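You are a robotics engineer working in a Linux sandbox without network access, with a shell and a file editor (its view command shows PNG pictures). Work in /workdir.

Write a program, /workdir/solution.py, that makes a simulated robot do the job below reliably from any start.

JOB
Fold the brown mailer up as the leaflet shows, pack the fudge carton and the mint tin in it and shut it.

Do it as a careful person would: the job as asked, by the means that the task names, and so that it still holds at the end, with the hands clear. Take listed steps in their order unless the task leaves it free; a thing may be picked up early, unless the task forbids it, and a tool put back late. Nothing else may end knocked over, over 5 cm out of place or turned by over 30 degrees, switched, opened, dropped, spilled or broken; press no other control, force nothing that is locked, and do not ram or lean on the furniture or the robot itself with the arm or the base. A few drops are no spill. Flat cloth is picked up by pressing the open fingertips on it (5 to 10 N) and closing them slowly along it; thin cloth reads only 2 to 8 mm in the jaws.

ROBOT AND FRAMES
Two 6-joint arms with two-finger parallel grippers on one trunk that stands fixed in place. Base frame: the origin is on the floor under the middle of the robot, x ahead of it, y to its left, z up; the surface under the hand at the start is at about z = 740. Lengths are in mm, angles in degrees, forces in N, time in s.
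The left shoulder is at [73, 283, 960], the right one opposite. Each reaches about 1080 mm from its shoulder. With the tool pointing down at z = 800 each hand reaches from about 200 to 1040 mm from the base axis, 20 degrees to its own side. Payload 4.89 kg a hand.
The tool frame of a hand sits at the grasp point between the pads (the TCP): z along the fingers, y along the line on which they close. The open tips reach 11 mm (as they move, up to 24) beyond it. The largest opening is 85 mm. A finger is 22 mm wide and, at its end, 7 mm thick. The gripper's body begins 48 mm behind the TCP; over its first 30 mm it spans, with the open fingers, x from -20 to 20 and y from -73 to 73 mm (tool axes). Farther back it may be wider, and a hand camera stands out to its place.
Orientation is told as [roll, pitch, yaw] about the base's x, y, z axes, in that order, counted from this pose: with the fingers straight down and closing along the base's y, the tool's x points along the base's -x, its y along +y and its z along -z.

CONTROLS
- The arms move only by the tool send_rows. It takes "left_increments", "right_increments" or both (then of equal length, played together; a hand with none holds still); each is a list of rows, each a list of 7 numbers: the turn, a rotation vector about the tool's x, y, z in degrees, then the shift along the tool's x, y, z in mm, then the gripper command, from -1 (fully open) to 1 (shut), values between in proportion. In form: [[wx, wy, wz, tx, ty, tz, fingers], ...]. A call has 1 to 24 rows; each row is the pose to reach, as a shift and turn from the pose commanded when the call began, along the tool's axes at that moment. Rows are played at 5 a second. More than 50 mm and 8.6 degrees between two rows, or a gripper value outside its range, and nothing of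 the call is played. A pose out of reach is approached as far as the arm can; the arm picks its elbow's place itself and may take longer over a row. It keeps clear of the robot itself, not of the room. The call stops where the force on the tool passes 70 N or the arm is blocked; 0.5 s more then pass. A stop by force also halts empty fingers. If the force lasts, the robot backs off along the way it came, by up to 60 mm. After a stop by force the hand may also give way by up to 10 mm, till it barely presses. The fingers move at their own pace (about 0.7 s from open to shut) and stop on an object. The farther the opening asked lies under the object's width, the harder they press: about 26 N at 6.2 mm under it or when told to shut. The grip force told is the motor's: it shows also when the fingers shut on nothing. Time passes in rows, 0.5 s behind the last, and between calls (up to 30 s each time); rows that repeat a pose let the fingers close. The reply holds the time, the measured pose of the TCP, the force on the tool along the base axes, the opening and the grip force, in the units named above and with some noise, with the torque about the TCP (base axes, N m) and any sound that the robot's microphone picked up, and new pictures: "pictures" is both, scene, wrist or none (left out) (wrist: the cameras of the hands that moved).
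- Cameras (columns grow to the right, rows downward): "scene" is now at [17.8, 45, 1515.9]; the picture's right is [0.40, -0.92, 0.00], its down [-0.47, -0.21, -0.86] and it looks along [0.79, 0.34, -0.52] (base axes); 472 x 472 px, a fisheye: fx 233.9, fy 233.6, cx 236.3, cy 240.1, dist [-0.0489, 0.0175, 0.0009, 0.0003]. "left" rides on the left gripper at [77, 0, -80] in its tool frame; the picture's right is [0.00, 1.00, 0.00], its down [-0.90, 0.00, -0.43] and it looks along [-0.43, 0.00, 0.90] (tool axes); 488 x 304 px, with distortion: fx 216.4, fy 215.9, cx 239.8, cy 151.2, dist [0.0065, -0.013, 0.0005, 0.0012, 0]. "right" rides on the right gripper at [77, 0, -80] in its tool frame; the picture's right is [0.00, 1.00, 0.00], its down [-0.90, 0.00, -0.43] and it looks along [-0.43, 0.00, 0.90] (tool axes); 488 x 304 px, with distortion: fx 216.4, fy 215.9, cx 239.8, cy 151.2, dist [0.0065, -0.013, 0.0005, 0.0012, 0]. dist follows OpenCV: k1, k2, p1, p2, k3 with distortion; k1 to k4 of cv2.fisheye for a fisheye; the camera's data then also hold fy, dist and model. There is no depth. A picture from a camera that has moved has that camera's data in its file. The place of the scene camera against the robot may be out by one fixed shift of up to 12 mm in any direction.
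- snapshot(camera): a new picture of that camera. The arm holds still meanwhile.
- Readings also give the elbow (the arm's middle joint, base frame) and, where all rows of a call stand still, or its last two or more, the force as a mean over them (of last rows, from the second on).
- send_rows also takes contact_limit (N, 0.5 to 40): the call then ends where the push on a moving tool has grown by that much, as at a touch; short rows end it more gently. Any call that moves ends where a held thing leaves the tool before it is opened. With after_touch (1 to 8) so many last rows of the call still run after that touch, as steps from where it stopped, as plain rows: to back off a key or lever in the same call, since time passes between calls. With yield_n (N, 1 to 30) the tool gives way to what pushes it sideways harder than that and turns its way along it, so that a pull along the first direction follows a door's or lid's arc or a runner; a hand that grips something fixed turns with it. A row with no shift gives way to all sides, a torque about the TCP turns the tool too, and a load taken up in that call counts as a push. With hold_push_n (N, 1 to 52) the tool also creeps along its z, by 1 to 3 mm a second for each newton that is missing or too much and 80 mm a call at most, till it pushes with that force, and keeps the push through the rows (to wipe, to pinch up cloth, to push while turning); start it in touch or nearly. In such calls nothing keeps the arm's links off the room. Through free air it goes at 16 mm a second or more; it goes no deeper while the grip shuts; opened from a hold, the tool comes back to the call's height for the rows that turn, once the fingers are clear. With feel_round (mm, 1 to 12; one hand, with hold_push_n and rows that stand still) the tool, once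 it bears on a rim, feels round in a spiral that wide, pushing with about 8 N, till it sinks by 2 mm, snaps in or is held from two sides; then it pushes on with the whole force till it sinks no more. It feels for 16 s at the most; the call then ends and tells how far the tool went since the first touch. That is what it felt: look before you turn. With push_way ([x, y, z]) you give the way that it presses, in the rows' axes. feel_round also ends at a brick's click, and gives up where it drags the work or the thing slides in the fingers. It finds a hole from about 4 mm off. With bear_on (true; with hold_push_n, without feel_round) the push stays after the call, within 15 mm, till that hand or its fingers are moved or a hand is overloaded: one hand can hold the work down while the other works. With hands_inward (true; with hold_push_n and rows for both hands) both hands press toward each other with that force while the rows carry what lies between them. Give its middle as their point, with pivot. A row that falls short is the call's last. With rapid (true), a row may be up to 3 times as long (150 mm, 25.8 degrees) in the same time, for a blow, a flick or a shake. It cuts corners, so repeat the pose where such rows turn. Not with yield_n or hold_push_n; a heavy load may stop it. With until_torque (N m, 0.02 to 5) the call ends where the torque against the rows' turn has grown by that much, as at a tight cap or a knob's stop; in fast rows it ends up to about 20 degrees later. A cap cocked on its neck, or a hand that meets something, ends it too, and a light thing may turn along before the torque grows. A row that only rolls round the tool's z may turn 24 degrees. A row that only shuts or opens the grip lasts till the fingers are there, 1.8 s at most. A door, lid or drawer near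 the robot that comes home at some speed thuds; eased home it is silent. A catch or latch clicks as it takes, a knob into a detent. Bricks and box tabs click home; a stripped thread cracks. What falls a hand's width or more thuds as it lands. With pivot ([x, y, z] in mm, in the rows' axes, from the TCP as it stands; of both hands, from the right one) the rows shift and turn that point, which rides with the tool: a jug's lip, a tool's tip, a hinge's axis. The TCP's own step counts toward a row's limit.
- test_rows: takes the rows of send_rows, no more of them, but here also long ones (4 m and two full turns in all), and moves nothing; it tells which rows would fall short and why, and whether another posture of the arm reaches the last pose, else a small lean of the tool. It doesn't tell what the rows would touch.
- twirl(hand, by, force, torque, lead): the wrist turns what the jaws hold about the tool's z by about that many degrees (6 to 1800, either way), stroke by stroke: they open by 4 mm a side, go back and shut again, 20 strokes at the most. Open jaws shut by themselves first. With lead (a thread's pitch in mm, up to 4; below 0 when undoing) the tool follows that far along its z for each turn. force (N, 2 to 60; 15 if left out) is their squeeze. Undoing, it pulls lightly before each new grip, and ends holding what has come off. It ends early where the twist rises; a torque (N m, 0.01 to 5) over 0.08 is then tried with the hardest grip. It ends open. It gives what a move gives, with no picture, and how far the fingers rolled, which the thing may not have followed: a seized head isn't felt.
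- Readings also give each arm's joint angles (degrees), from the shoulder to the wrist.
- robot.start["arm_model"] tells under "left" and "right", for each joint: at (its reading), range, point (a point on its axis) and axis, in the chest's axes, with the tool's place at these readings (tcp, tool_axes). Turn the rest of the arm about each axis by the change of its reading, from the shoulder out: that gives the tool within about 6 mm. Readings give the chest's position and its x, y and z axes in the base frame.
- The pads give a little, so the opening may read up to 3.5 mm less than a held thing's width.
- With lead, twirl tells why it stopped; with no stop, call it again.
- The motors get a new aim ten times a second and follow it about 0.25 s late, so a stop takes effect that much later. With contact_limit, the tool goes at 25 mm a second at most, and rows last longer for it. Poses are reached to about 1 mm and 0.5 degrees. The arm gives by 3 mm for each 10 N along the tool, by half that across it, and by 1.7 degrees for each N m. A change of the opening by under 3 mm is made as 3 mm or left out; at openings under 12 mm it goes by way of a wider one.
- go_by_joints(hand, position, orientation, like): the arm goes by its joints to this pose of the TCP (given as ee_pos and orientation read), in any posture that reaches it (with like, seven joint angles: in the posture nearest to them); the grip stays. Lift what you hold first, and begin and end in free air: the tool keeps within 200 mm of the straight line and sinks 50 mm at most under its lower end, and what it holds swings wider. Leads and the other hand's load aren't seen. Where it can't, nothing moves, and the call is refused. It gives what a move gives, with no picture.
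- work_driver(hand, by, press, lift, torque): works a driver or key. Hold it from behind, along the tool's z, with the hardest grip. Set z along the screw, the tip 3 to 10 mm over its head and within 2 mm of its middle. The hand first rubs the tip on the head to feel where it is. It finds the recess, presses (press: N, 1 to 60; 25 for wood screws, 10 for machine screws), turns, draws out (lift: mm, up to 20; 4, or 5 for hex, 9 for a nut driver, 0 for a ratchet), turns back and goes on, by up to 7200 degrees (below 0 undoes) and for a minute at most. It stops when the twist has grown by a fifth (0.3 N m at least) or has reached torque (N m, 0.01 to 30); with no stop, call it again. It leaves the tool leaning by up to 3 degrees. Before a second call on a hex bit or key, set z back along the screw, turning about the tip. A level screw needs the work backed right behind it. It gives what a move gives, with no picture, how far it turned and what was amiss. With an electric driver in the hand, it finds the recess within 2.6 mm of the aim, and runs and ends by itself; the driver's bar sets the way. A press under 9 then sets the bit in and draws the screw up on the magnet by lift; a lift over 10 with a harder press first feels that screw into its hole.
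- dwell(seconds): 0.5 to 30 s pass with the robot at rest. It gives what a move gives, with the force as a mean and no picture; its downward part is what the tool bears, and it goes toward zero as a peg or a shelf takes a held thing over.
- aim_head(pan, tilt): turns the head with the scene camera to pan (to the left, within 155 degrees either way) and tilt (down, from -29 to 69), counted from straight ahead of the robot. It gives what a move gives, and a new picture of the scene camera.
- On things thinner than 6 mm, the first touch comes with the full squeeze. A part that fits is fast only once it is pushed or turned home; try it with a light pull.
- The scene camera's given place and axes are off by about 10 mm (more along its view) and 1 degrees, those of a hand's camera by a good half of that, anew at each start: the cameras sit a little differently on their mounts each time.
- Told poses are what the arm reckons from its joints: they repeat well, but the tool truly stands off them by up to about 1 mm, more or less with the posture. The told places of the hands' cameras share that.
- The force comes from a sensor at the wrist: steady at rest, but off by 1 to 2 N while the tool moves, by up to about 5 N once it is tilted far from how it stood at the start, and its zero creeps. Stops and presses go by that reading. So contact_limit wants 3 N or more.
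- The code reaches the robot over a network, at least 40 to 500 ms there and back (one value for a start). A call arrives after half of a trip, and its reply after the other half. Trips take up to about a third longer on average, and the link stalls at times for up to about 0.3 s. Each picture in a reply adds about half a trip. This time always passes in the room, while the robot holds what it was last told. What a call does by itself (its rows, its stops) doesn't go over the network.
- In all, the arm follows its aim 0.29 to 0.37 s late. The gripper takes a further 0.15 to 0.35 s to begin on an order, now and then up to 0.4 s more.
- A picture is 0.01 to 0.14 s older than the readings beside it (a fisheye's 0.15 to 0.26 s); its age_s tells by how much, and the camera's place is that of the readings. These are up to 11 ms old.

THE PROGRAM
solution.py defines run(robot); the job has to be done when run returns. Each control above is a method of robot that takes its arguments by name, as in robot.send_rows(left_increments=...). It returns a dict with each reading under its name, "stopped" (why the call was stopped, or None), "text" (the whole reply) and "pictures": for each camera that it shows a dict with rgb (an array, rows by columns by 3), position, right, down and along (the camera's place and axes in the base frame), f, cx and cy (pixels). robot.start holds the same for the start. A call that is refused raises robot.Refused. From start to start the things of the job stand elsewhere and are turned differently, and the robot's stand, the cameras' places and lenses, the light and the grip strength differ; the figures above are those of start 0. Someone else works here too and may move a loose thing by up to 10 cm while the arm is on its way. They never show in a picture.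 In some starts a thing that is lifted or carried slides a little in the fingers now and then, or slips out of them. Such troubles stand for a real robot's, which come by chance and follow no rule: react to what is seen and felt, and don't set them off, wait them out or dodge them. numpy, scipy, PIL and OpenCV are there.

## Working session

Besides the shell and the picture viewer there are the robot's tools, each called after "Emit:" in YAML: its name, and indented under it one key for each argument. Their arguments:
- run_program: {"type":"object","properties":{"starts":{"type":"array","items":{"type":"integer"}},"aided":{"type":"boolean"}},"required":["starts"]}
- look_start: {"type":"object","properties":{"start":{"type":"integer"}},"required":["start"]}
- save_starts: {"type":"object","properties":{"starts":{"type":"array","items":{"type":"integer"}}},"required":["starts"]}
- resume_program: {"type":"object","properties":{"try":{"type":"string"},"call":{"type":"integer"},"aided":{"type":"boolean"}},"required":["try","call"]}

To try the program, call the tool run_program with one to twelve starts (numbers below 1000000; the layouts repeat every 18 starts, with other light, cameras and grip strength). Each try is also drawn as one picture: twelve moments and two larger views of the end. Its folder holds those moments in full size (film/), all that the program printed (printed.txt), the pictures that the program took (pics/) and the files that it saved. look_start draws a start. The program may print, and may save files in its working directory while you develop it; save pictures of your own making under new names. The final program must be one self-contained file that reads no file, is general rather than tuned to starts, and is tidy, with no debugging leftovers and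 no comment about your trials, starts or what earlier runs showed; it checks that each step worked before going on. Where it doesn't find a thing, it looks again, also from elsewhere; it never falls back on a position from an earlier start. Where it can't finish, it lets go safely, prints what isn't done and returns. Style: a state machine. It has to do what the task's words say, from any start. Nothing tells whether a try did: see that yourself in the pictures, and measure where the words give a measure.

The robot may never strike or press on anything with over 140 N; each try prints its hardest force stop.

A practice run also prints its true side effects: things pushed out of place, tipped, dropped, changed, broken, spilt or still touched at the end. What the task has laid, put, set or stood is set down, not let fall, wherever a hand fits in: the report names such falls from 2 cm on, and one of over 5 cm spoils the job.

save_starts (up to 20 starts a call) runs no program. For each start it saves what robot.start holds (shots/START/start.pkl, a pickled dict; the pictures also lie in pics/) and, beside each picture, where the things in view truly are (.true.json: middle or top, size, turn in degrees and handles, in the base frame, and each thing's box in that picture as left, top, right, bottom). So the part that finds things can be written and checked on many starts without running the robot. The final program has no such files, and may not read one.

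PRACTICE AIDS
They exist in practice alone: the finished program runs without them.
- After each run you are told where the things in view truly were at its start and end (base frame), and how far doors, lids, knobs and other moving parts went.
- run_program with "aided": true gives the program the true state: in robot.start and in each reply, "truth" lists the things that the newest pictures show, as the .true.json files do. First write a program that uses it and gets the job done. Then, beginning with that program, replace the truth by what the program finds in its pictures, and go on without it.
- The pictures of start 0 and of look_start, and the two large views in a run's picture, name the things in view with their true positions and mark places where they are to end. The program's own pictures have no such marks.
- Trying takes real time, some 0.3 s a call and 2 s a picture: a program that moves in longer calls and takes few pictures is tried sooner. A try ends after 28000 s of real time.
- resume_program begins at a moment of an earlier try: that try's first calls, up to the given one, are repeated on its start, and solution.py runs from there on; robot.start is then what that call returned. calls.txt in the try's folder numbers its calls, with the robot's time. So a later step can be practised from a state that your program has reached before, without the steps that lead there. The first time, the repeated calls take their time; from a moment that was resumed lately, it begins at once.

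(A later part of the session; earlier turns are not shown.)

```bash
cd /workdir/dev; cat src/a_geometry.py src/b_mailer.py src/c_hands.py src/e_aims.py
```

```text
"""Fold a mailer as its leaflet shows, pack a fudge carton and a mint tin in it, and shut it.

Lengths are in mm, angles in degrees, forces in N. The mailer's frame has its origin on the table under the
middle of the floor panel, y toward the lid and z up. Every one-sided step is written for the +x side; the
other hand does it in the mirrored frame.
"""
import re
from collections import Counter, namedtuple

import cv2
import numpy as np
from scipy.spatial.transform import Rotation

# ------------------------------------------------------------------------------------------------- geometry

TABLE = 740.0
X, Y, Z = np.eye(3)


class Trouble(Exception):
    """The job cannot go on."""


class Blocked(Trouble):
    """A hand met something in its way."""


def vec(*values):
    return np.array(values, float)


def sin(angle):
    return np.sin(np.radians(angle))


def cos(angle):
    return np.cos(np.radians(angle))


def wrap(angle, period=360):
    return (angle + period / 2) % period - period / 2


def norm(vector):
    return np.linalg.norm(vector, axis=-1)


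def unit(vector):
    return np.asarray(vector, float) / np.linalg.norm(vector, axis=-1, keepdims=True)


def turned(rotation_vector):
    return cv2.Rodrigues(np.radians(np.asarray(rotation_vector, float)))[0]


def rotation_vector(matrix):
    return Rotation.from_matrix(matrix).as_rotvec(degrees=True)


def heading(azimuth):
    return vec(cos(azimuth), sin(azimuth), 0)


def raised(direction, angle):
    """A level direction, raised toward z."""
    return direction * cos(angle) + Z * sin(angle)


class Frame:
    """A frame on the table. With side -1 its x axis is mirrored, and so are the tool's poses in it."""

    def __init__(self, x=0.0, y=0.0, yaw=0.0, side=1):
        self.origin = vec(x, y, TABLE)
        self.axes = turned(Z * yaw) @ np.diag([side, 1.0, 1.0])
        self.flip = np.diag([1.0, side, 1.0])

    def to_base(self, points):
        return self.origin + np.asarray(points, float) @ self.axes.T

    def from_base(self, points):
        return (np.asarray(points, float) - self.origin) @ self.axes


# ----------------------------------------------------------------------------------------------- the things

CARD = 2.8
HALF_WIDTH, HALF_DEPTH = 88.2, 54.0                 # the floor, from its middle to the creases
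EAR_CREASE, WING_CREASE = 84.9, 77.0                # from the middle line
WALL, RIDGE, LID = 59.0, 6.7, 104.6                 # from crease to crease
FRONT_EDGE = -112.0
LID_HINGE = vec(0, HALF_DEPTH + 0.6, CARD / 2 + WALL)
PLACE = ("x", "y", "yaw")

Panel = namedtuple("Panel", "parent crease away outline")


def cut_blank():
    """The panels of the flat blank. Those that come in pairs are keyed (name, side)."""
    def both_halves(half):
        return half + [(-x, y) for x, y in reversed(half)]

    panels = {
        "floor": Panel(None, (0, 0), (0, 1), both_halves([(88.2, -54), (88.2, 54)])),
        "front": Panel("floor", (0, -54), (0, -1), both_halves([(84.9, -112), (84.9, -54)])),
        "back": Panel("floor", (0, 54), (0, 1), both_halves([(84.9, 54), (84.9, 113)])),
        "lid": Panel("back", (0, 113), (0, 1), both_halves([(77, 113), (77, 217.6)])),
        "flap": Panel("lid", (0, 217.6), (0, 1), both_halves([(73, 217.6), (73, 252), (67, 264.5), (55, 270.5)])),
    }
    ear = [(84.9, 56.5), (134.5, 56.5), (134.5, 96), (110, 109.5), (84.9, 111)]
    paired = {
        "front ear": ("front", [(x, -y) for x, y in ear]),
        "back ear": ("back", ear),
        "outer": ("floor", [(88.2, -55.5), (147.3, -55.5), (147.3, 55.5), (88.2, 55.5)]),
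        "ridge": ("outer", [(147.3, -52), (154, -52), (154, 52), (147.3, 52)]),
        "inner": ("ridge", [(154, -51), (212, -49), (212, 49), (154, 51)]),
        "wing": ("lid", [(77, 116), (93, 120), (110, 135), (127.5, 160), (127.5, 194), (77, 212)]),
    }
    for side in (1, -1):
        for name, (parent, outline) in paired.items():
            points = [(side * x, y) for x, y in outline]
            panels[name, side] = Panel(parent if parent in panels else (parent, side), points[0], (side, 0), points)
    return panels


def rim(outline):
    """Points along an outline, some 6 mm apart."""
    corners = np.column_stack([outline, np.zeros(len(outline))])
    return np.vstack([np.linspace(a, b, max(1, round(norm(b - a) / 6)), endpoint=False)
                      for a, b in zip(corners, np.roll(corners, -1, 0))])


PANELS = cut_blank()
RIMS = {name: rim(panel.outline) for name, panel in PANELS.items()}


class Mailer:
    """What is believed of the mailer: its place on the table and the angle of each crease."""

    def __init__(self, x, y, yaw):
        self.state = dict.fromkeys(PANELS, 0.0)
        self.put(x, y, yaw)

    def __getitem__(self, key):
        return self.state[key]

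    def __setitem__(self, key, value):
        self.state[key] = value

    def put(self, x, y, yaw):
        self.state.update(x=x, y=y, yaw=yaw)

    def place(self):
        return vec(self["x"], self["y"], self["yaw"])

    def frame(self, side=1):
        return Frame(*self.place(), side)

    def panel_poses(self):
        """For each panel the turn and shift that take the flat blank's points to the base frame."""
        frame = self.frame()
        poses = {"floor": (frame.axes, frame.to_base(Z * CARD / 2))}
        for name, panel in PANELS.items():
            if panel.parent is not None:
                fold = turned(vec(panel.away[1], -panel.away[0], 0) * self[name])
                crease = vec(*panel.crease, 0)
                axes, shift = poses[panel.parent]
                poses[name] = (axes @ fold, axes @ (crease - fold @ crease) + shift)
        return poses

    def slabs(self):
        """For each panel the rims of its two faces, in the base frame."""
        return [(RIMS[name] + vec(-1, 1)[:, None, None] * Z * CARD / 2) @ axes.T + shift
                for name, (axes, shift) in self.panel_poses().items()]


class Item:
    """A thing to pack: its size, its tint (pink above 0, green below), how far down from its top the tint goes, and
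    where it is believed to lie."""

    def __init__(self, name, size, tint, band):
        self.name, self.size, self.tint, self.band = name, vec(*size), tint, band
        self.state = dict(x=0.0, y=0.0, yaw=0.0)
        self.foot = 0.0

    def middle(self):
        return vec(self.state["x"], self.state["y"], TABLE)

    def slabs(self):
        top = rim(self.size[:2] / 2 * [(1, 1), (-1, 1), (-1, -1), (1, -1)]) + Z * (self.foot + self.size[2])
        return [Frame(**self.state).to_base([top, top - Z * self.band])]


class Table:
    """The table's near edge (x), how unsure that is, and its two ends (y)."""

    def __init__(self, edge, right, left):
        self.edge, self.doubt, self.right, self.left = edge, 40, right, left

    def top(self):
        """Points round what is surely the table's top."""
        near, far = self.edge + self.doubt, self.edge + 600
        return rim([(near, self.right), (far, self.right), (far, self.left), (near, self.left)]) + Z * TABLE

    def spots(self):
        """Places within easy reach where an item may be set aside."""
        return [vec(x, y, TABLE) for x in np.arange(self.edge + 90, min(self.edge + 350, 900), 20)
                for y in np.arange(max(self.right + 80, -520), min(self.left - 80, 520), 20)]


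# ------------------------------------------------------------------------------------------------ the hands

HANDS = ("left", "right")
OPEN, SHUT = 85.0, 0.0
FINGER = 6.6                                        # thickness of a fingertip
TOOL_DOWN = np.diag([-1.0, 1.0, -1.0])
EASY_ROLL = {"left": -25, "right": 25}              # the roll that puts the wrist in the middle of its range

# A waypoint: the point between the ends of the fingers, the tool's axes, the opening. None keeps a part.
Aim = namedtuple("Aim", "tip axes gap", defaults=(None, None, None))
STAY = Aim()


def tip_length(gap):
    """How far the fingertips reach beyond the TCP; they swing on links."""
    return np.sqrt(57.15 ** 2 - (gap / 2 - 4.9) ** 2) - 33.2


def pointing(camera, lean=0, toward=0):
    """Tool axes with the camera at one azimuth and the wrist leaning toward another."""
    return turned(heading(toward + 90) * lean) @ turned(Z * (camera - 180)) @ TOOL_DOWN


def pointing_from(wrist, closing):
    """Tool axes from the direction toward the wrist and the line on which the fingers close."""
    z = -unit(wrist)
    y = unit(closing - z * (z @ closing))
    return np.column_stack([np.cross(y, z), y, z])


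def backed(aim, distance, gap=None):
    """The same aim, drawn back along the fingers."""
    return Aim(aim.tip - aim.axes[:, 2] * distance, aim.axes, gap)


def opened(aim, gap):
    """The aim at which the hand stands still while its shut fingers open."""
    return backed(aim, tip_length(SHUT) - tip_length(gap), gap)


def mirrored(aim):
    """The same aim on the other side of the box."""
    return Aim(aim.tip * (-1, 1, 1), np.diag([-1, 1, 1]) @ aim.axes @ np.diag([1, -1, 1]), aim.gap)


def lean_and_roll(axes, hand):
    wrist = -axes[:, 2]
    normal = np.cross(Z, wrist)
    lean = normal / max(norm(normal), 1e-9) * np.degrees(np.arctan2(norm(normal), wrist[2]))
    camera = turned(-lean) @ axes[:, 0]
    roll = np.degrees(np.arctan2(-camera[1], -camera[0]))
    return lean, EASY_ROLL[hand] + wrap(roll - EASY_ROLL[hand])


def turning(start, end, hand):
    """The size of a turn and its course over 0..1; a wide roll goes the way that the wrist can go."""
    (lean0, roll0), (lean1, roll1) = lean_and_roll(start, hand), lean_and_roll(end, hand)
    if abs(roll1 - roll0) <= 45:
        whole = rotation_vector(start.T @ end)
        return norm(whole), lambda t: start @ turned(whole * t)
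    swing = norm(lean1 - lean0)
    return (1.1 * np.hypot(swing, abs(roll1 - roll0) + 0.3 * swing),
            lambda t: turned(lean0 + (lean1 - lean0) * t) @ turned(Z * (roll0 + (roll1 - roll0) * t)) @ TOOL_DOWN)


def stretch(points, side):
    """How far points lie from the shoulder on the right (1) or left (-1) side, seen from above."""
    return norm(points[..., :2] - vec(73, -283 * side))


def tool_pose(reply, hand):
    axes = Rotation.from_euler("xyz", reply[hand + "_orientation"], degrees=True).as_matrix() @ TOOL_DOWN
    return vec(*reply[hand + "_ee_pos"]), axes


def hand_parts(reply, hand):
    """The corners of convex parts that enclose a hand, in the base frame."""
    place, axes = tool_pose(reply, hand)
    half, tip = reply[hand + "_finger_gap"] / 2, tip_length(reply[hand + "_finger_gap"])
    parts = [((-20, 20), [(y, z) for y in (-45, 45) for z in (-66, -100)]),
             ((-58, 97), [(y, z) for y in (-20, 20) for z in (-85, -126)]),
             ((-40, 40), [(y, z) for y in (-40, 40) for z in (-100, -300)])]
    for side in (1, -1):
        finger = [(half, tip), (half + 7, tip), (half + 14, tip - 8), (half + 14, tip - 45), (half, tip - 45)]
        links = [(half, tip - 38), (half + 30, tip - 45), (68, -66), (68, -95), (5, -78)]
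        parts += [((-width, width), [(side * y, z) for y, z in part]) for width, part in ((11, finger), (19, links))]
    return [place + np.array([(x, y, z) for x in xs for y, z in part]) @ axes.T for xs, part in parts]


class Hands:
    """Plays waypoints as rows and keeps the readings."""

    def __init__(self, robot):
        self.robot, self.reply = robot, robot.start
        self.told = {hand: tool_pose(self.reply, hand) for hand in HANDS}
        self.gap = {hand: min(OPEN, self.opening(hand)) for hand in HANDS}
        self.bias = dict.fromkeys(HANDS, np.zeros(3))
        self.clicks = 0

    def call(self, control, **arguments):
        self.reply = {**self.reply, **getattr(self.robot, control)(**arguments)}
        self.clicks += self.reply["text"].count("click")
        return self.reply

    def opening(self, hand):
        return self.reply[hand + "_finger_gap"]

    def force(self, hand, frame):
        return (vec(*self.reply[hand + "_contact_force"]) - self.bias[hand]) @ frame.axes

    def settle(self, hand):
        """In free air and at rest: take the readings as the commanded pose and as zero force."""
        self.told[hand] = tool_pose(self.reply, hand)
        self.bias[hand] = vec(*self.reply[hand + "_contact_force"])

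    def aim(self, hand, frame, measured=False):
        place, axes = tool_pose(self.reply, hand) if measured else self.told[hand]
        tip = place + axes[:, 2] * tip_length(self.gap[hand])
        return Aim(frame.from_base(tip), frame.axes.T @ axes @ frame.flip, self.gap[hand])

    def rows_through(self, frame, paths, step, turn):
        """For each hand the TCP's place, axes and opening at each row; the hands pass waypoints together."""
        at = {hand: self.aim(hand, frame) for hand in paths}
        rows = {hand: [] for hand in paths}
        for index in range(max(len(path) for path in paths.values())):
            legs, count = {}, 1
            for hand, path in paths.items():
                given = path[min(index, len(path) - 1)]
                goal = Aim(*(old if new is None else np.array(new, float) for old, new in zip(at[hand], given)))
                size, course = turning(*(frame.axes @ aim.axes @ frame.flip for aim in (at[hand], goal)), hand)
                count = max(count, int(np.ceil(max(norm(goal.tip - at[hand].tip) / step, size / turn) - 1e-6)))
                legs[hand] = (at[hand], goal, course)
                at[hand] = goal
            for hand, (start, goal, course) in legs.items():
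                for t in np.arange(1, count + 1) / count:
                    axes, gap = course(t), start.gap + (goal.gap - start.gap) * t
                    tip = frame.to_base(start.tip + (goal.tip - start.tip) * t)
                    rows[hand].append((tip - axes[:, 2] * tip_length(gap), axes, float(gap)))
        return rows

    def increment(self, hand, place, axes, gap):
        told_place, told_axes = self.told[hand]
        shift = (place - told_place) @ told_axes
        return [*rotation_vector(told_axes.T @ axes).tolist(), *shift.tolist(), 1 - 2 * gap / OPEN]

    def move(self, frame, paths, step=40, turn=8, touch=None, carrying=False):
        """Follow the paths at so many mm and degrees a row. False: a touch or a lost load ended it early."""
        rows = self.rows_through(frame, paths, step, turn)
        done, count = 0, len(next(iter(rows.values())))
        while done < count:
            parts = {hand: rows[hand][done:done + 24] for hand in rows}
            arguments = {hand + "_increments": [self.increment(hand, *row) for row in part]
                         for hand, part in parts.items()}
            if touch:
                arguments["contact_limit"] = touch
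            stopped = self.call("send_rows", **arguments)["stopped"]
            if not stopped:
                for hand, part in parts.items():
                    self.told[hand], self.gap[hand] = part[-1][:2], part[-1][2]
                    if hand + " hand out of reach" in self.reply["text"]:
                        self.told[hand] = tool_pose(self.reply, hand)
                done += 24
                continue
            found = re.search(r"row (\d+)", stopped)
            played = min(max(int(found.group(1)), 1), count - done) if found else 1
            self.told = {hand: tool_pose(self.reply, hand) for hand in HANDS}
            self.gap.update({hand: part[played - 1][2] for hand, part in parts.items()})
            lost = "left the tool" in stopped
            if lost and not carrying:
                done += played
            elif lost or touch:
                return False
            else:
                raise Blocked(stopped)
        return True


# ---------------------------------------------------------------------------- where the fingers meet the card

def nose(axes, normal):
    """From the tip's middle to the corner of the shut fingers that bears on a face with this normal."""
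    a = -normal @ axes
    size = np.hypot(a[0], a[2])
    return axes @ vec(6.5 * np.tanh(8 * a[0]) + 4.5 * a[0] / size, FINGER * np.tanh(8 * a[1]), 4.5 * (a[2] / size - 1))


def bearing(point, normal, axes):
    """Shut fingers on a face of the card; the point lies inside the card."""
    return Aim(point + normal * CARD / 2 - nose(axes, normal), axes, SHUT)


def shifted(aim, shift):
    return aim._replace(tip=aim.tip + shift)


def pinning(side):
    """Tool axes in the base frame for a hand that leans to its own side, with the camera looking inward."""
    return pointing(-90 * side, 15, -90 * side)


def front_pinch(angle, floor=0):
    """The front wall pinched to move the blank; the floor may be swung up about the back crease."""
    crease = vec(30, HALF_DEPTH, CARD / 2) + raised(-Y, floor) * 2 * HALF_DEPTH
    return Aim(crease + raised(-Y, floor + angle) * 28, pointing(0, 90 - floor - angle, -90), SHUT)


def front_hold(angle=88):
    """The front wall pinched by a hand that keeps clear of the +x side."""
    tip = vec(-36, -HALF_DEPTH, CARD / 2) + raised(-Y, angle) * 28
    return Aim(tip, turned(X * (90 - angle)) @ pointing(180, 18, 180), SHUT)


def back_push(angle):
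    lean = np.interp(angle, (55, 70, 90, 120, 160), (53, 55, 50, 37, 26))
    point = vec(20, HALF_DEPTH, CARD / 2) + raised(Y, angle) * 45
    return bearing(point, raised(Y, angle - 90), pointing(90, lean, 90))


def ear_push(end, wall, angle, reach, loose):
    """A push on the front (end -1) or back (end 1) ear; a wall that nothing holds leans away under it."""
    wall += loose * 6 * (8.4 + 0.42 * angle) * cos(angle) / reach * (angle > 0)
    up, inward = raised(Y * end, wall), raised(Y * end, wall + 90)
    point = vec(EAR_CREASE, HALF_DEPTH * end, CARD / 2) + up * 18 + (X * cos(angle) + inward * sin(angle)) * reach
    return bearing(point, X * sin(angle) - inward * cos(angle), pointing(-90, 45, -18 * (end > 0)))


def back_ear_pinch(wall):
    point = vec(EAR_CREASE + 0.6, HALF_DEPTH, CARD / 2) + raised(Y, wall) * 32 + raised(Y, wall + 90) * 27
    return Aim(point, turned(X * (wall - 70)) @ pointing(-90), SHUT)


def inner_push(outer, bend, lean):
    """A push on the inner wall, which stands bent by so much against the outer one."""
    point = (vec(HALF_WIDTH, 8, CARD / 2) + raised(X, outer) * WALL + raised(X, outer + bend / 2) * RIDGE
             + raised(X, outer + bend) * 42)
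    aim = bearing(point, raised(X, outer + bend - 90), pointing(180, lean, 0))
    return aim._replace(tip=vec(aim.tip[0], 8, aim.tip[2]))


def rolling(height, lean, gap, outer=90):
    """The end of the outer finger's pad on the outer wall, the other finger over the inner wall."""
    point = vec(HALF_WIDTH, 0, CARD / 2) + raised(X, outer) * (height - CARD / 2) + raised(X, outer - 90) * CARD / 2
    return Aim(point - raised(X, -lean) * gap / 2, pointing(-90, lean, 0), gap)


def side_pinch():
    """The finished side wall on the -x side, pinched to hold the box."""
    return Aim(vec(-85, -22, 40), pointing(-90, 22, -90), SHUT)


def wing_pinch(lid, angle):
    """Here and below, lid is the lid's slope: 90 upright, 180 shut."""
    along, inward = raised(Y, lid), raised(Y, lid + 90)
    outward = X * cos(angle) + inward * sin(angle)
    axes = pointing_from(outward * cos(35) + along * sin(35), inward * cos(angle) - X * sin(angle))
    return Aim(LID_HINGE + X * WING_CREASE + outward * 22 + along * 60, axes, SHUT)


def wing_plough(lid, angle, behind, reach=31):
    """The front finger bears on the wing and folds it over, the rear one stands behind the lid."""
    along, inward = raised(Y, lid), raised(Y, lid + 90)
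    across = WING_CREASE + reach * cos(angle) + CARD / 2 * sin(angle) + 4.5
    ahead = reach * sin(angle) - CARD / 2 * cos(angle) - FINGER * np.clip((100 - angle) / 20, 0, 1)
    gap = max(ahead + CARD / 2 + behind, 4)
    axes = pointing_from(X * cos(42) + along * sin(42), inward)
    return Aim(LID_HINGE + X * across + along * 54 + inward * (ahead - gap / 2), axes, gap)


def flap_pinch(lid, angle, slant):
    """A hand that slants to its side reaches farther."""
    along = raised(Y, lid + angle)
    tip = LID_HINGE + X * (30 - slant / 2) + raised(Y, lid) * LID + along * 24
    return Aim(tip, pointing_from(along * cos(slant) + X * sin(slant), raised(Y, lid + angle + 90)), SHUT)


def straddling(point, slope, gap, finger):
    """The fingers astride the flap's crease, with the end of the front (1) or rear (-1) pad at the point."""
    tip = point + raised(Y, slope - 90) * finger * gap / 2 + raised(Y, slope) * 2
    return Aim(tip, turned(X * (slope - 90)) @ pointing(0, 16, 0), gap)


def flap_push(lid, angle):
    slope, normal = max(110, lid - 36), lid + angle - 90
    point = LID_HINGE + raised(Y, lid) * LID + raised(Y, lid + angle) * 35
    return straddling(point + raised(Y, normal) * (CARD / 2 + FINGER * max(0, sin(slope - normal))), slope, 43, 1)


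def lid_push(lid, slope, gap):
    return straddling(LID_HINGE + raised(Y, lid) * (LID - 32) + raised(Y, lid - 90) * CARD / 2, slope, gap, -1)
```

```bash
cd /workdir/dev; sed -n 1,360p src/f_job.py
```

```text
# -------------------------------------------------------------------------------------------------- the job

ROOM = Frame()
STIFFNESS = 2.3                                     # N for each mm that an aim lies inside what it presses on
PIVOT, SWEEP = vec(0, 43, 0), 235.0                 # the flat blank turns about this point, within this radius
PINS = [vec(side * x, y, CARD / 2) for side in (1, -1)        # the middles of the blank's outer panels
        for x, y in ((183, 0), (108, -80), (108, 80), (100, 178), (25, -84), (25, 243))]
STROKE, SLIP = 100.0, 0.2                           # of a dragging fingertip: its longest way, the share lost
GRIP_HEIGHT = 11.0                                  # a shallow grip keeps the fingers' links above the walls
OUTLOOKS = (Aim((60, 0, 190), pointing(0), OPEN), Aim((130, -40, 210), pointing(-20, 12, -20), OPEN),
            Aim((70, -10, 230), pointing(0), OPEN))
SIDE_VIEW = Aim((190, -20, 170), pointing(0, 20, 0), OPEN)
MISFITS = (0.015, 0.03, 0.08)                       # allowed at the first, second and third look
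TRIES = {"clear_table": 10, "line_up": 20, "drag": 16, "pack": 10, "check_item": 14}
AFTER_BLOCK = {"drag": "line_up", "front_wall": "line_up"}

# How an item is packed: the size across which it is gripped, the y of the box at which it is set down, the y
# toward which it slides if it is in the way, and the y behind which all of it has to end.
Berth = namedtuple("Berth", "item across set_at slide_to front")


def hand_of(side):
    return "right" if side > 0 else "left"


class Job:
    """The state machine. Each state does a step, checks it and returns the next state."""

    def __init__(self, robot):
        self.robot, self.hands, self.eyes = robot, Hands(robot), Eyes()
        self.carton, self.tin = Item("fudge carton", (95, 40, 18), 0.5, 18), Item("mint tin", (76, 49, 18), -0.36, 6)
        self.to_pack = [Berth(self.carton, 1, 0, 36, 5), Berth(self.tin, 0, -19, -16, -48)]
        self.box = None
        self.side = 1
        self.loaded = False                         # the working hand carries an item
        self.fixture = None                         # the hand that holds the box by a wall
        self.fold = None                            # the fold that is still to be done on the other side
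        self.done = set()
        self.tries = Counter()

    def run(self, state="survey"):
        try:
            while state:
                if self.tries[state, self.side] >= TRIES.get(state, 6):
                    raise Trouble("it was tried %d times" % self.tries[state, self.side])
                self.tries[state, self.side] += 1
                state = self.step(state)
        except (Trouble, self.robot.Refused) as trouble:
            print("Not done: the step '%s' and those after it (%s)." % (state, trouble))
            self.let_go_safely()

    def step(self, state):
        try:
            return getattr(self, state)()
        except Blocked:
            self.draw_back(*(hand for hand in HANDS if hand != self.fixture))
            return AFTER_BLOCK.get(state, state)

    # The hand on the +x side works, the other one holds.

    @property
    def worker(self):
        return hand_of(self.side)

    @property
    def holder(self):
        return hand_of(-self.side)

    @property
    def frame(self):
        return self.box.frame(self.side)

    def work(self, *path, **options):
        return self.hands.move(self.frame, {self.worker: path}, **options)

    def hold(self, *path, **options):
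        return self.hands.move(self.frame, {self.holder: path}, **options)

    def wait(self, seconds):
        self.hands.call("dwell", seconds=seconds)

    def rest(self, *hands):
        aims = {"left": vec(400, 480, 290), "right": vec(400, -480, 290)}
        self.hands.move(ROOM, {hand: [Aim(aims[hand], pointing(180), OPEN)] for hand in hands})

    def pinch(self, hand, aim, gap, distance, via=()):
        """Come along the fingers with this opening and shut them. True if card is between them."""
        self.hands.move(self.frame, {hand: [*via, backed(aim, distance, gap), STAY]})
        self.hands.settle(hand)
        self.hands.move(self.frame, {hand: [opened(aim, gap), aim, STAY, STAY]}, step=20)
        return self.hands.opening(hand) > CARD / 2

    def release(self, hand, distance, gap=40, then=()):
        aim = opened(self.hands.aim(hand, self.frame), gap)
        if hand == self.fixture:
            self.fixture = None
        self.hands.move(self.frame, {hand: [aim, STAY, STAY, backed(aim, distance), *then]}, step=25)

    def press(self, frame, aims, force):
        """Bring shut fingertips down at these aims and press."""
        self.hands.move(frame, {hand: [shifted(aim, Z * 8), STAY] for hand, aim in aims.items()})
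        for hand in aims:
            self.hands.settle(hand)
        self.hands.move(frame, {hand: [aim, shifted(aim, -Z * force / STIFFNESS)] for hand, aim in aims.items()},
                        step=5)
        return all(self.hands.force(hand, frame)[2] > force / 3 for hand in aims)

    def views(self, *hands):
        return [self.eyes.view(self.hands.call("snapshot", camera=hand), hand) for hand in hands]

    def overlook(self, *free, otherwise=(), first=None):
        """Look at the mailer from above the working side and find its place and these creases."""
        for aim, tolerance in zip((first, *OUTLOOKS) if first else OUTLOOKS, MISFITS):
            self.work(aim, STAY)
            self.hands.settle(self.worker)
            if self.eyes.fit_mailer(self.views(self.worker), self.box, PLACE + free, otherwise, tolerance):
                return
        raise Trouble("the mailer is not to be made out")

    def finished(self, fold, following):
        """Each fold is done on both sides before the next one begins."""
        self.done.add((fold, self.side))
        self.fold = fold
        return following if (fold, -self.side) in self.done else "hand_over"

    def pair(self, *names):
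        return tuple((name, self.side) for name in names)

    # Finding things and making room

    def survey(self):
        self.rest(*HANDS)
        for pan in (0, 25, -25):
            picture = self.hands.call("aim_head", pan=pan, tilt=45)["pictures"]["scene"]
            self.box = self.eyes.survey(picture, (self.carton, self.tin))
            if self.box:
                return "calibrate"
        return "survey"

    def calibrate(self):
        """Find how each hand's camera sits on its mount, from views of the flat blank; correct the survey."""
        middle, views = self.box.frame().to_base((0, 79, 0)), []
        for side in (1, -1):
            hand, frame = hand_of(side), Frame(min(middle[0], 760), middle[1], -90, side)
            for tip, axes in (((110, 0, 190), pointing(0, 15, 0)), ((20, -60, 230), pointing(-90)),
                              ((0, -40, 120), pointing(-45)), ((70, 0, 200), pointing(0)),
                              ((30, 10, 160), pointing(50))):
                self.hands.move(frame, {hand: [Aim(tip, axes, OPEN), STAY]})
                views += self.views(hand)
            self.rest(hand)
        if not self.eyes.calibrate(views, self.box):
            return "survey"
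        error = self.box.frame().to_base((0, 79, 0)) - middle
        self.eyes.table.edge, self.eyes.table.doubt = self.eyes.table.edge + np.clip(error[0], -40, 40), 15
        for item in (self.carton, self.tin):
            item.state.update(zip("xy", item.middle() + error))
        return "clear_table"

    def start_place(self):
        """Where the first walls are folded: the front wall faces the holding hand."""
        side = 1 if cos(self.box["yaw"]) < 0 else -1
        return side, vec(self.eyes.table.edge + 140, 50 * side, 90 + 90 * side)

    def work_place(self):
        """Where the rest is done: the front wall faces the robot."""
        return vec(max(self.eyes.table.edge + 100, min(620, self.eyes.table.edge + 180)), 0, -90)

    def clear_table(self):
        """Set aside what lies where the blank will be dragged and turned."""
        start = self.box.frame().to_base(PIVOT)
        goal = Frame(*self.start_place()[1]).to_base(PIVOT)
        swept = np.vstack([np.linspace(start, goal, 12), Frame(*self.work_place()).origin])

        def room(point):
            return norm(swept - point).min() - SWEEP

        for item, other in ((self.carton, self.tin), (self.tin, self.carton)):
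            if room(item.middle()) < 60:
                self.side = 1 if item.state["y"] < 0 else -1
                spots = [spot for spot in self.eyes.table.spots() if spot[1] * self.side < 0]
                spots = [spot for spot in spots if norm(spot - other.middle()) > 140]
                wanted = vec(self.eyes.table.edge + 170, -380 * self.side, TABLE)
                spot = min(spots, key=lambda spot: norm(spot - wanted) + 10 * max(0, 85 - room(spot)))
                if self.pick(item, 1):
                    self.carry(item, Frame(*spot[:2], -90, self.side), [], Aim(vec(0, 0, 0), pointing(-90)))
                self.find(item)
                self.rest(self.worker)
                return "clear_table"
        return "line_up"

    def line_up(self):
        """Look at the blank with both hands; go on if it lies at its starting place."""
        middle = ROOM.from_base(self.box.frame().to_base(PIVOT))
        self.hands.move(ROOM, {hand: [Aim(middle + vec(0, -110 * side, 190), pinning(side), SHUT), STAY]
                               for side, hand in ((side, hand_of(side)) for side in (1, -1))})
        if not self.eyes.fit_mailer(self.views(*HANDS), self.box, PLACE + ("front",) * (self.box["front"] != 0)):
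            return "survey"
        self.side, goal = self.start_place()
        if abs(wrap(goal[2] - self.box["yaw"])) > 6 or norm(goal[:2] - self.box.place()[:2]) > 20:
            return "drag"
        return "front_wall"

    def drag(self):
        """Drag and turn the blank under two fingertips, pressed on panels that lie far apart."""
        goal, yaw, force = self.start_place()[1], self.box["yaw"], 9
        start = self.box.frame().to_base(PIVOT)
        way, whole_turn = Frame(*goal).to_base(PIVOT) - start, 1.2 * wrap(goal[2] - yaw)
        for turn in whole_turn * vec(1, 0.4, 0):
            share = STROKE / max(STROKE, np.hypot(norm(way), 200 * np.radians(turn)))
            tracks = np.array([[ROOM.from_base(start + way * t) + turned(Z * (yaw + turn * t)) @ (pin - PIVOT)
                                for t in np.linspace(0, share, 6)] for pin in PINS])
            tracks -= SLIP / 2 * (tracks[:, -1:] - tracks[:, :1])
            tracks = tracks[tracks[:, :, 0].min(1) > self.eyes.table.edge + 50]
            right, left = (5 * np.maximum(stretch(tracks, side).max(1) - 840, 0) for side in (1, -1))
            apart = (tracks[None, :, :, 1] - tracks[:, None, :, 1]).min(2) - right[:, None] - left[None, :]
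            if apart.max() > 150:
                break
        paths = {hand_of(side): [bearing(point, Z, pinning(side)) for point in tracks[index]]
                 for side, index in zip((1, -1), np.unravel_index(apart.argmax(), apart.shape))}
        self.hands.move(ROOM, {hand: [shifted(path[0], Z * 60)] for hand, path in paths.items()})
        if self.press(ROOM, {hand: path[0] for hand, path in paths.items()}, force):
            self.hands.move(ROOM, {hand: [shifted(aim, -Z * force / STIFFNESS) for aim in path] + [STAY]
                                   for hand, path in paths.items()}, step=14)
            yaw += turn * share * (1 - SLIP)
            self.box.put(*(start + way * share * (1 - SLIP) - turned(Z * yaw) @ PIVOT)[:2], yaw)
        self.hands.move(ROOM, {hand: [shifted(self.hands.aim(hand, ROOM), Z * 40)] for hand in HANDS}, step=20)
        return "line_up"

    # Leaflet, picture 2: front and back wall

    def front_wall(self):
        """Lift the front edge by friction, get a finger under it and pinch the wall."""
        pin = bearing(vec(30, 30, CARD / 2), Z, pointing(0, 15, 90))
        edge, upright = vec(30, FRONT_EDGE, 0), pointing(0)
        self.hands.move(self.frame, {self.worker: [shifted(pin, Z * 70)],
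                                     self.holder: [Aim(edge + vec(0, -13, 60), upright, SHUT)]})
        place = self.box.place()
        if not self.eyes.fit_mailer(self.views(*HANDS), self.box, PLACE) or norm(self.box.place() - place) > 8:
            return "line_up"
        self.press(self.frame, {self.worker: pin}, 30)
        self.hold(Aim(edge + vec(0, -13, 4)), STAY)
        self.hands.settle(self.holder)
        self.hold(Aim(edge + vec(0, -13, -0.5)), STAY, Aim(edge + vec(0, 9 - FINGER, -0.5)), STAY, step=4)
        crease = vec(30, self.hands.aim(self.holder, self.frame, measured=True).tip[1] + FINGER + 58, 0)
        arc = [Aim(crease + raised(-Y, angle) * 53.5 - Y * FINGER) for angle in np.linspace(0, 50, 13)[1:]]
        self.hold(*arc, STAY, step=6)
        aim = front_pinch(45)
        self.hold(shifted(arc[-1], vec(0, -10, 4)), shifted(arc[-1], vec(0, -46, 0)), step=12)
        self.hold(shifted(aim, vec(0, -55, 30))._replace(gap=32), Aim(aim.tip - Y * 50))
        self.hold(Aim(aim.tip), STAY, Aim(gap=SHUT), STAY, STAY, step=8)
        self.work(shifted(pin, Z * 12), shifted(pin, Z * 90), step=25)
        if self.hands.opening(self.holder) < CARD / 2:
            self.release(self.holder, 90)
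            self.box["front"] = 15
            return "line_up"
        self.fixture, self.box["front"] = self.holder, 45
        return "back_wall"

    def back_wall(self):
        """Crease the back wall by swinging the floor up against it."""
        pin = bearing(vec(-10, 90, CARD / 2), Z, pointing(0, 48, 90))
        self.work(shifted(pin, Z * 90))
        self.press(self.frame, {self.worker: pin}, 20)
        self.hold(*(front_pinch(*at) for at in ((45, 20), (40, 45), (28, 70), (18, 90), (2, 112))), step=14, turn=5)
        self.wait(4)
        self.hold(*(front_pinch(*at) for at in ((15, 90), (25, 70), (30, 58))), step=14, turn=5)
        self.work(*(shifted(pin, shift) for shift in (vec(0, 0, 8), vec(0, 170, 140), vec(0, 330, 140))))
        self.hold(*(front_pinch(*at) for at in ((38, 40), (50, 20), (58, 0))), STAY, step=14, turn=5)
        self.box["front"] = 58
        return "push_back"

    def push_back(self):
        """Push the back wall well over, so that it springs back to nearly upright."""
        self.work(Aim((20, 300, 60), pointing(90, 55, 90)), Aim((20, 150, 38)), STAY)
        self.hands.settle(self.worker)
        self.work(back_push(55), step=12)
        self.work(*(back_push(angle) for angle in (70, 90, 105, 120, 135, 152)), step=8, turn=5)
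        self.wait(8)
        self.work(*(back_push(angle) for angle in (135, 120, 105, 90, 75)), Aim((20, 200, 45)), step=10, turn=5)
        behind, beside = Aim((60, 300, 200)), Aim((170, 40, 200), pointing(0, 15, 0), OPEN)
        self.work(behind, Aim((190, 200, 220), beside.axes))
        self.box.state.update(back=74, lid=-5)
        self.overlook("back", "lid", otherwise=[{"back": 45}, {"back": 5}], first=beside)
        if self.box["back"] < 62:
            self.work(beside, Aim((190, 200, 220)), behind)
            return "push_back" if self.box["back"] > 38 else "back_wall"
        self.work(beside)
        self.rest(self.worker)
        return "turn_to_front"

    def turn_to_front(self):
        """Turn the front wall to the robot, crease it well and let go."""
        self.hold(front_pinch(70), front_pinch(84))
        self.box.put(*self.work_place())
        self.hold(front_pinch(84), STAY, step=20, turn=5)
        self.hold(*(shifted(front_pinch(angle), -Z) for angle in (100, 112, 124)))
        self.wait(3)
        self.hold(*(shifted(front_pinch(angle), -Z) for angle in (105, 88, 72)), STAY)
        self.release(self.holder, 90, 50)
        self.box["front"] = 72
        return "take_hold"

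    def take_hold(self):
        """Pinch the front wall so as to hold the box for the other hand."""
        self.hold(Aim((-110, -70, 190), pointing(180, 18, 180), 60))
        self.overlook("front", "back", "lid")
        if not self.pinch(self.holder, front_hold(self.box["front"]), 60, 90):
            self.release(self.holder, 90, 60)
            return "take_hold"
        self.fixture = self.holder
        self.hold(front_hold((self.box["front"] + 88) / 2), front_hold(), STAY)
        self.box["front"] = 88
        self.overlook("back", "lid")
        return "ears"

    def hand_over(self):
        """The working hand takes the front wall, the other one lets go of it and works from now on."""
        if not self.pinch(self.worker, mirrored(front_hold()), 40, 110):
            self.release(self.worker, 110)
            self.overlook("back", "lid")
            return "hand_over"
        self.release(self.holder, 110)
        self.fixture, self.side = self.worker, -self.side
        self.overlook("back", "lid")
        return self.fold

    # Picture 3: ears

    def ears(self):
        ears = self.pair("front ear", "back ear")
        for ear, end, wall in zip(ears, (-1, 1), ("front", "back")):
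            if self.box[ear] < 72:
                self.fold_ear(end, self.box[wall] - 3 * (end > 0), min(self.box[ear], 0))
                self.box[ear] = 92
        self.overlook("back", "lid", *ears, otherwise=[dict.fromkeys(missed, 0) for missed in (ears[:1], ears[1:], ears)])
        if min(self.box[ear] for ear in ears) < 72:
            return "ears"
        return self.finished("ears", "straighten")

    def fold_ear(self, end, wall, start):
        """Sweep an ear nearly flat on its wall, so that it springs back to a right angle."""
        def push(angle, reach):
            return ear_push(end, wall, angle, reach, end > 0)

        first = push(start - 22, 38)
        self.work(shifted(first, vec(70, 0, 120)), shifted(first, vec(45, 0, 60)), STAY)
        self.hands.settle(self.worker)
        self.work(shifted(first, vec(30, 0, 5)), first, step=25)
        course = ((0, 38), (20, 38), (40, 38), (60, 38), (80, 36), (100, 32), (120, 32), (135, 34))
        self.work(*(push(*at) for at in course), push(157, 36), step=10)
        self.wait(5)
        self.work(*(push(*at) for at in course[:2:-1]), Aim((150, end * 10, 70)), step=15)

    def straighten(self):
        """Pull the back wall upright by its ear."""
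        wall = self.box["back"]
        if self.pinch(self.worker, back_ear_pinch(wall), 36, 80):
            self.work(back_ear_pinch((wall + 93) / 2), back_ear_pinch(93), STAY, step=5, turn=3)
            self.box["back"] = 80
        self.release(self.worker, 70, 30)
```

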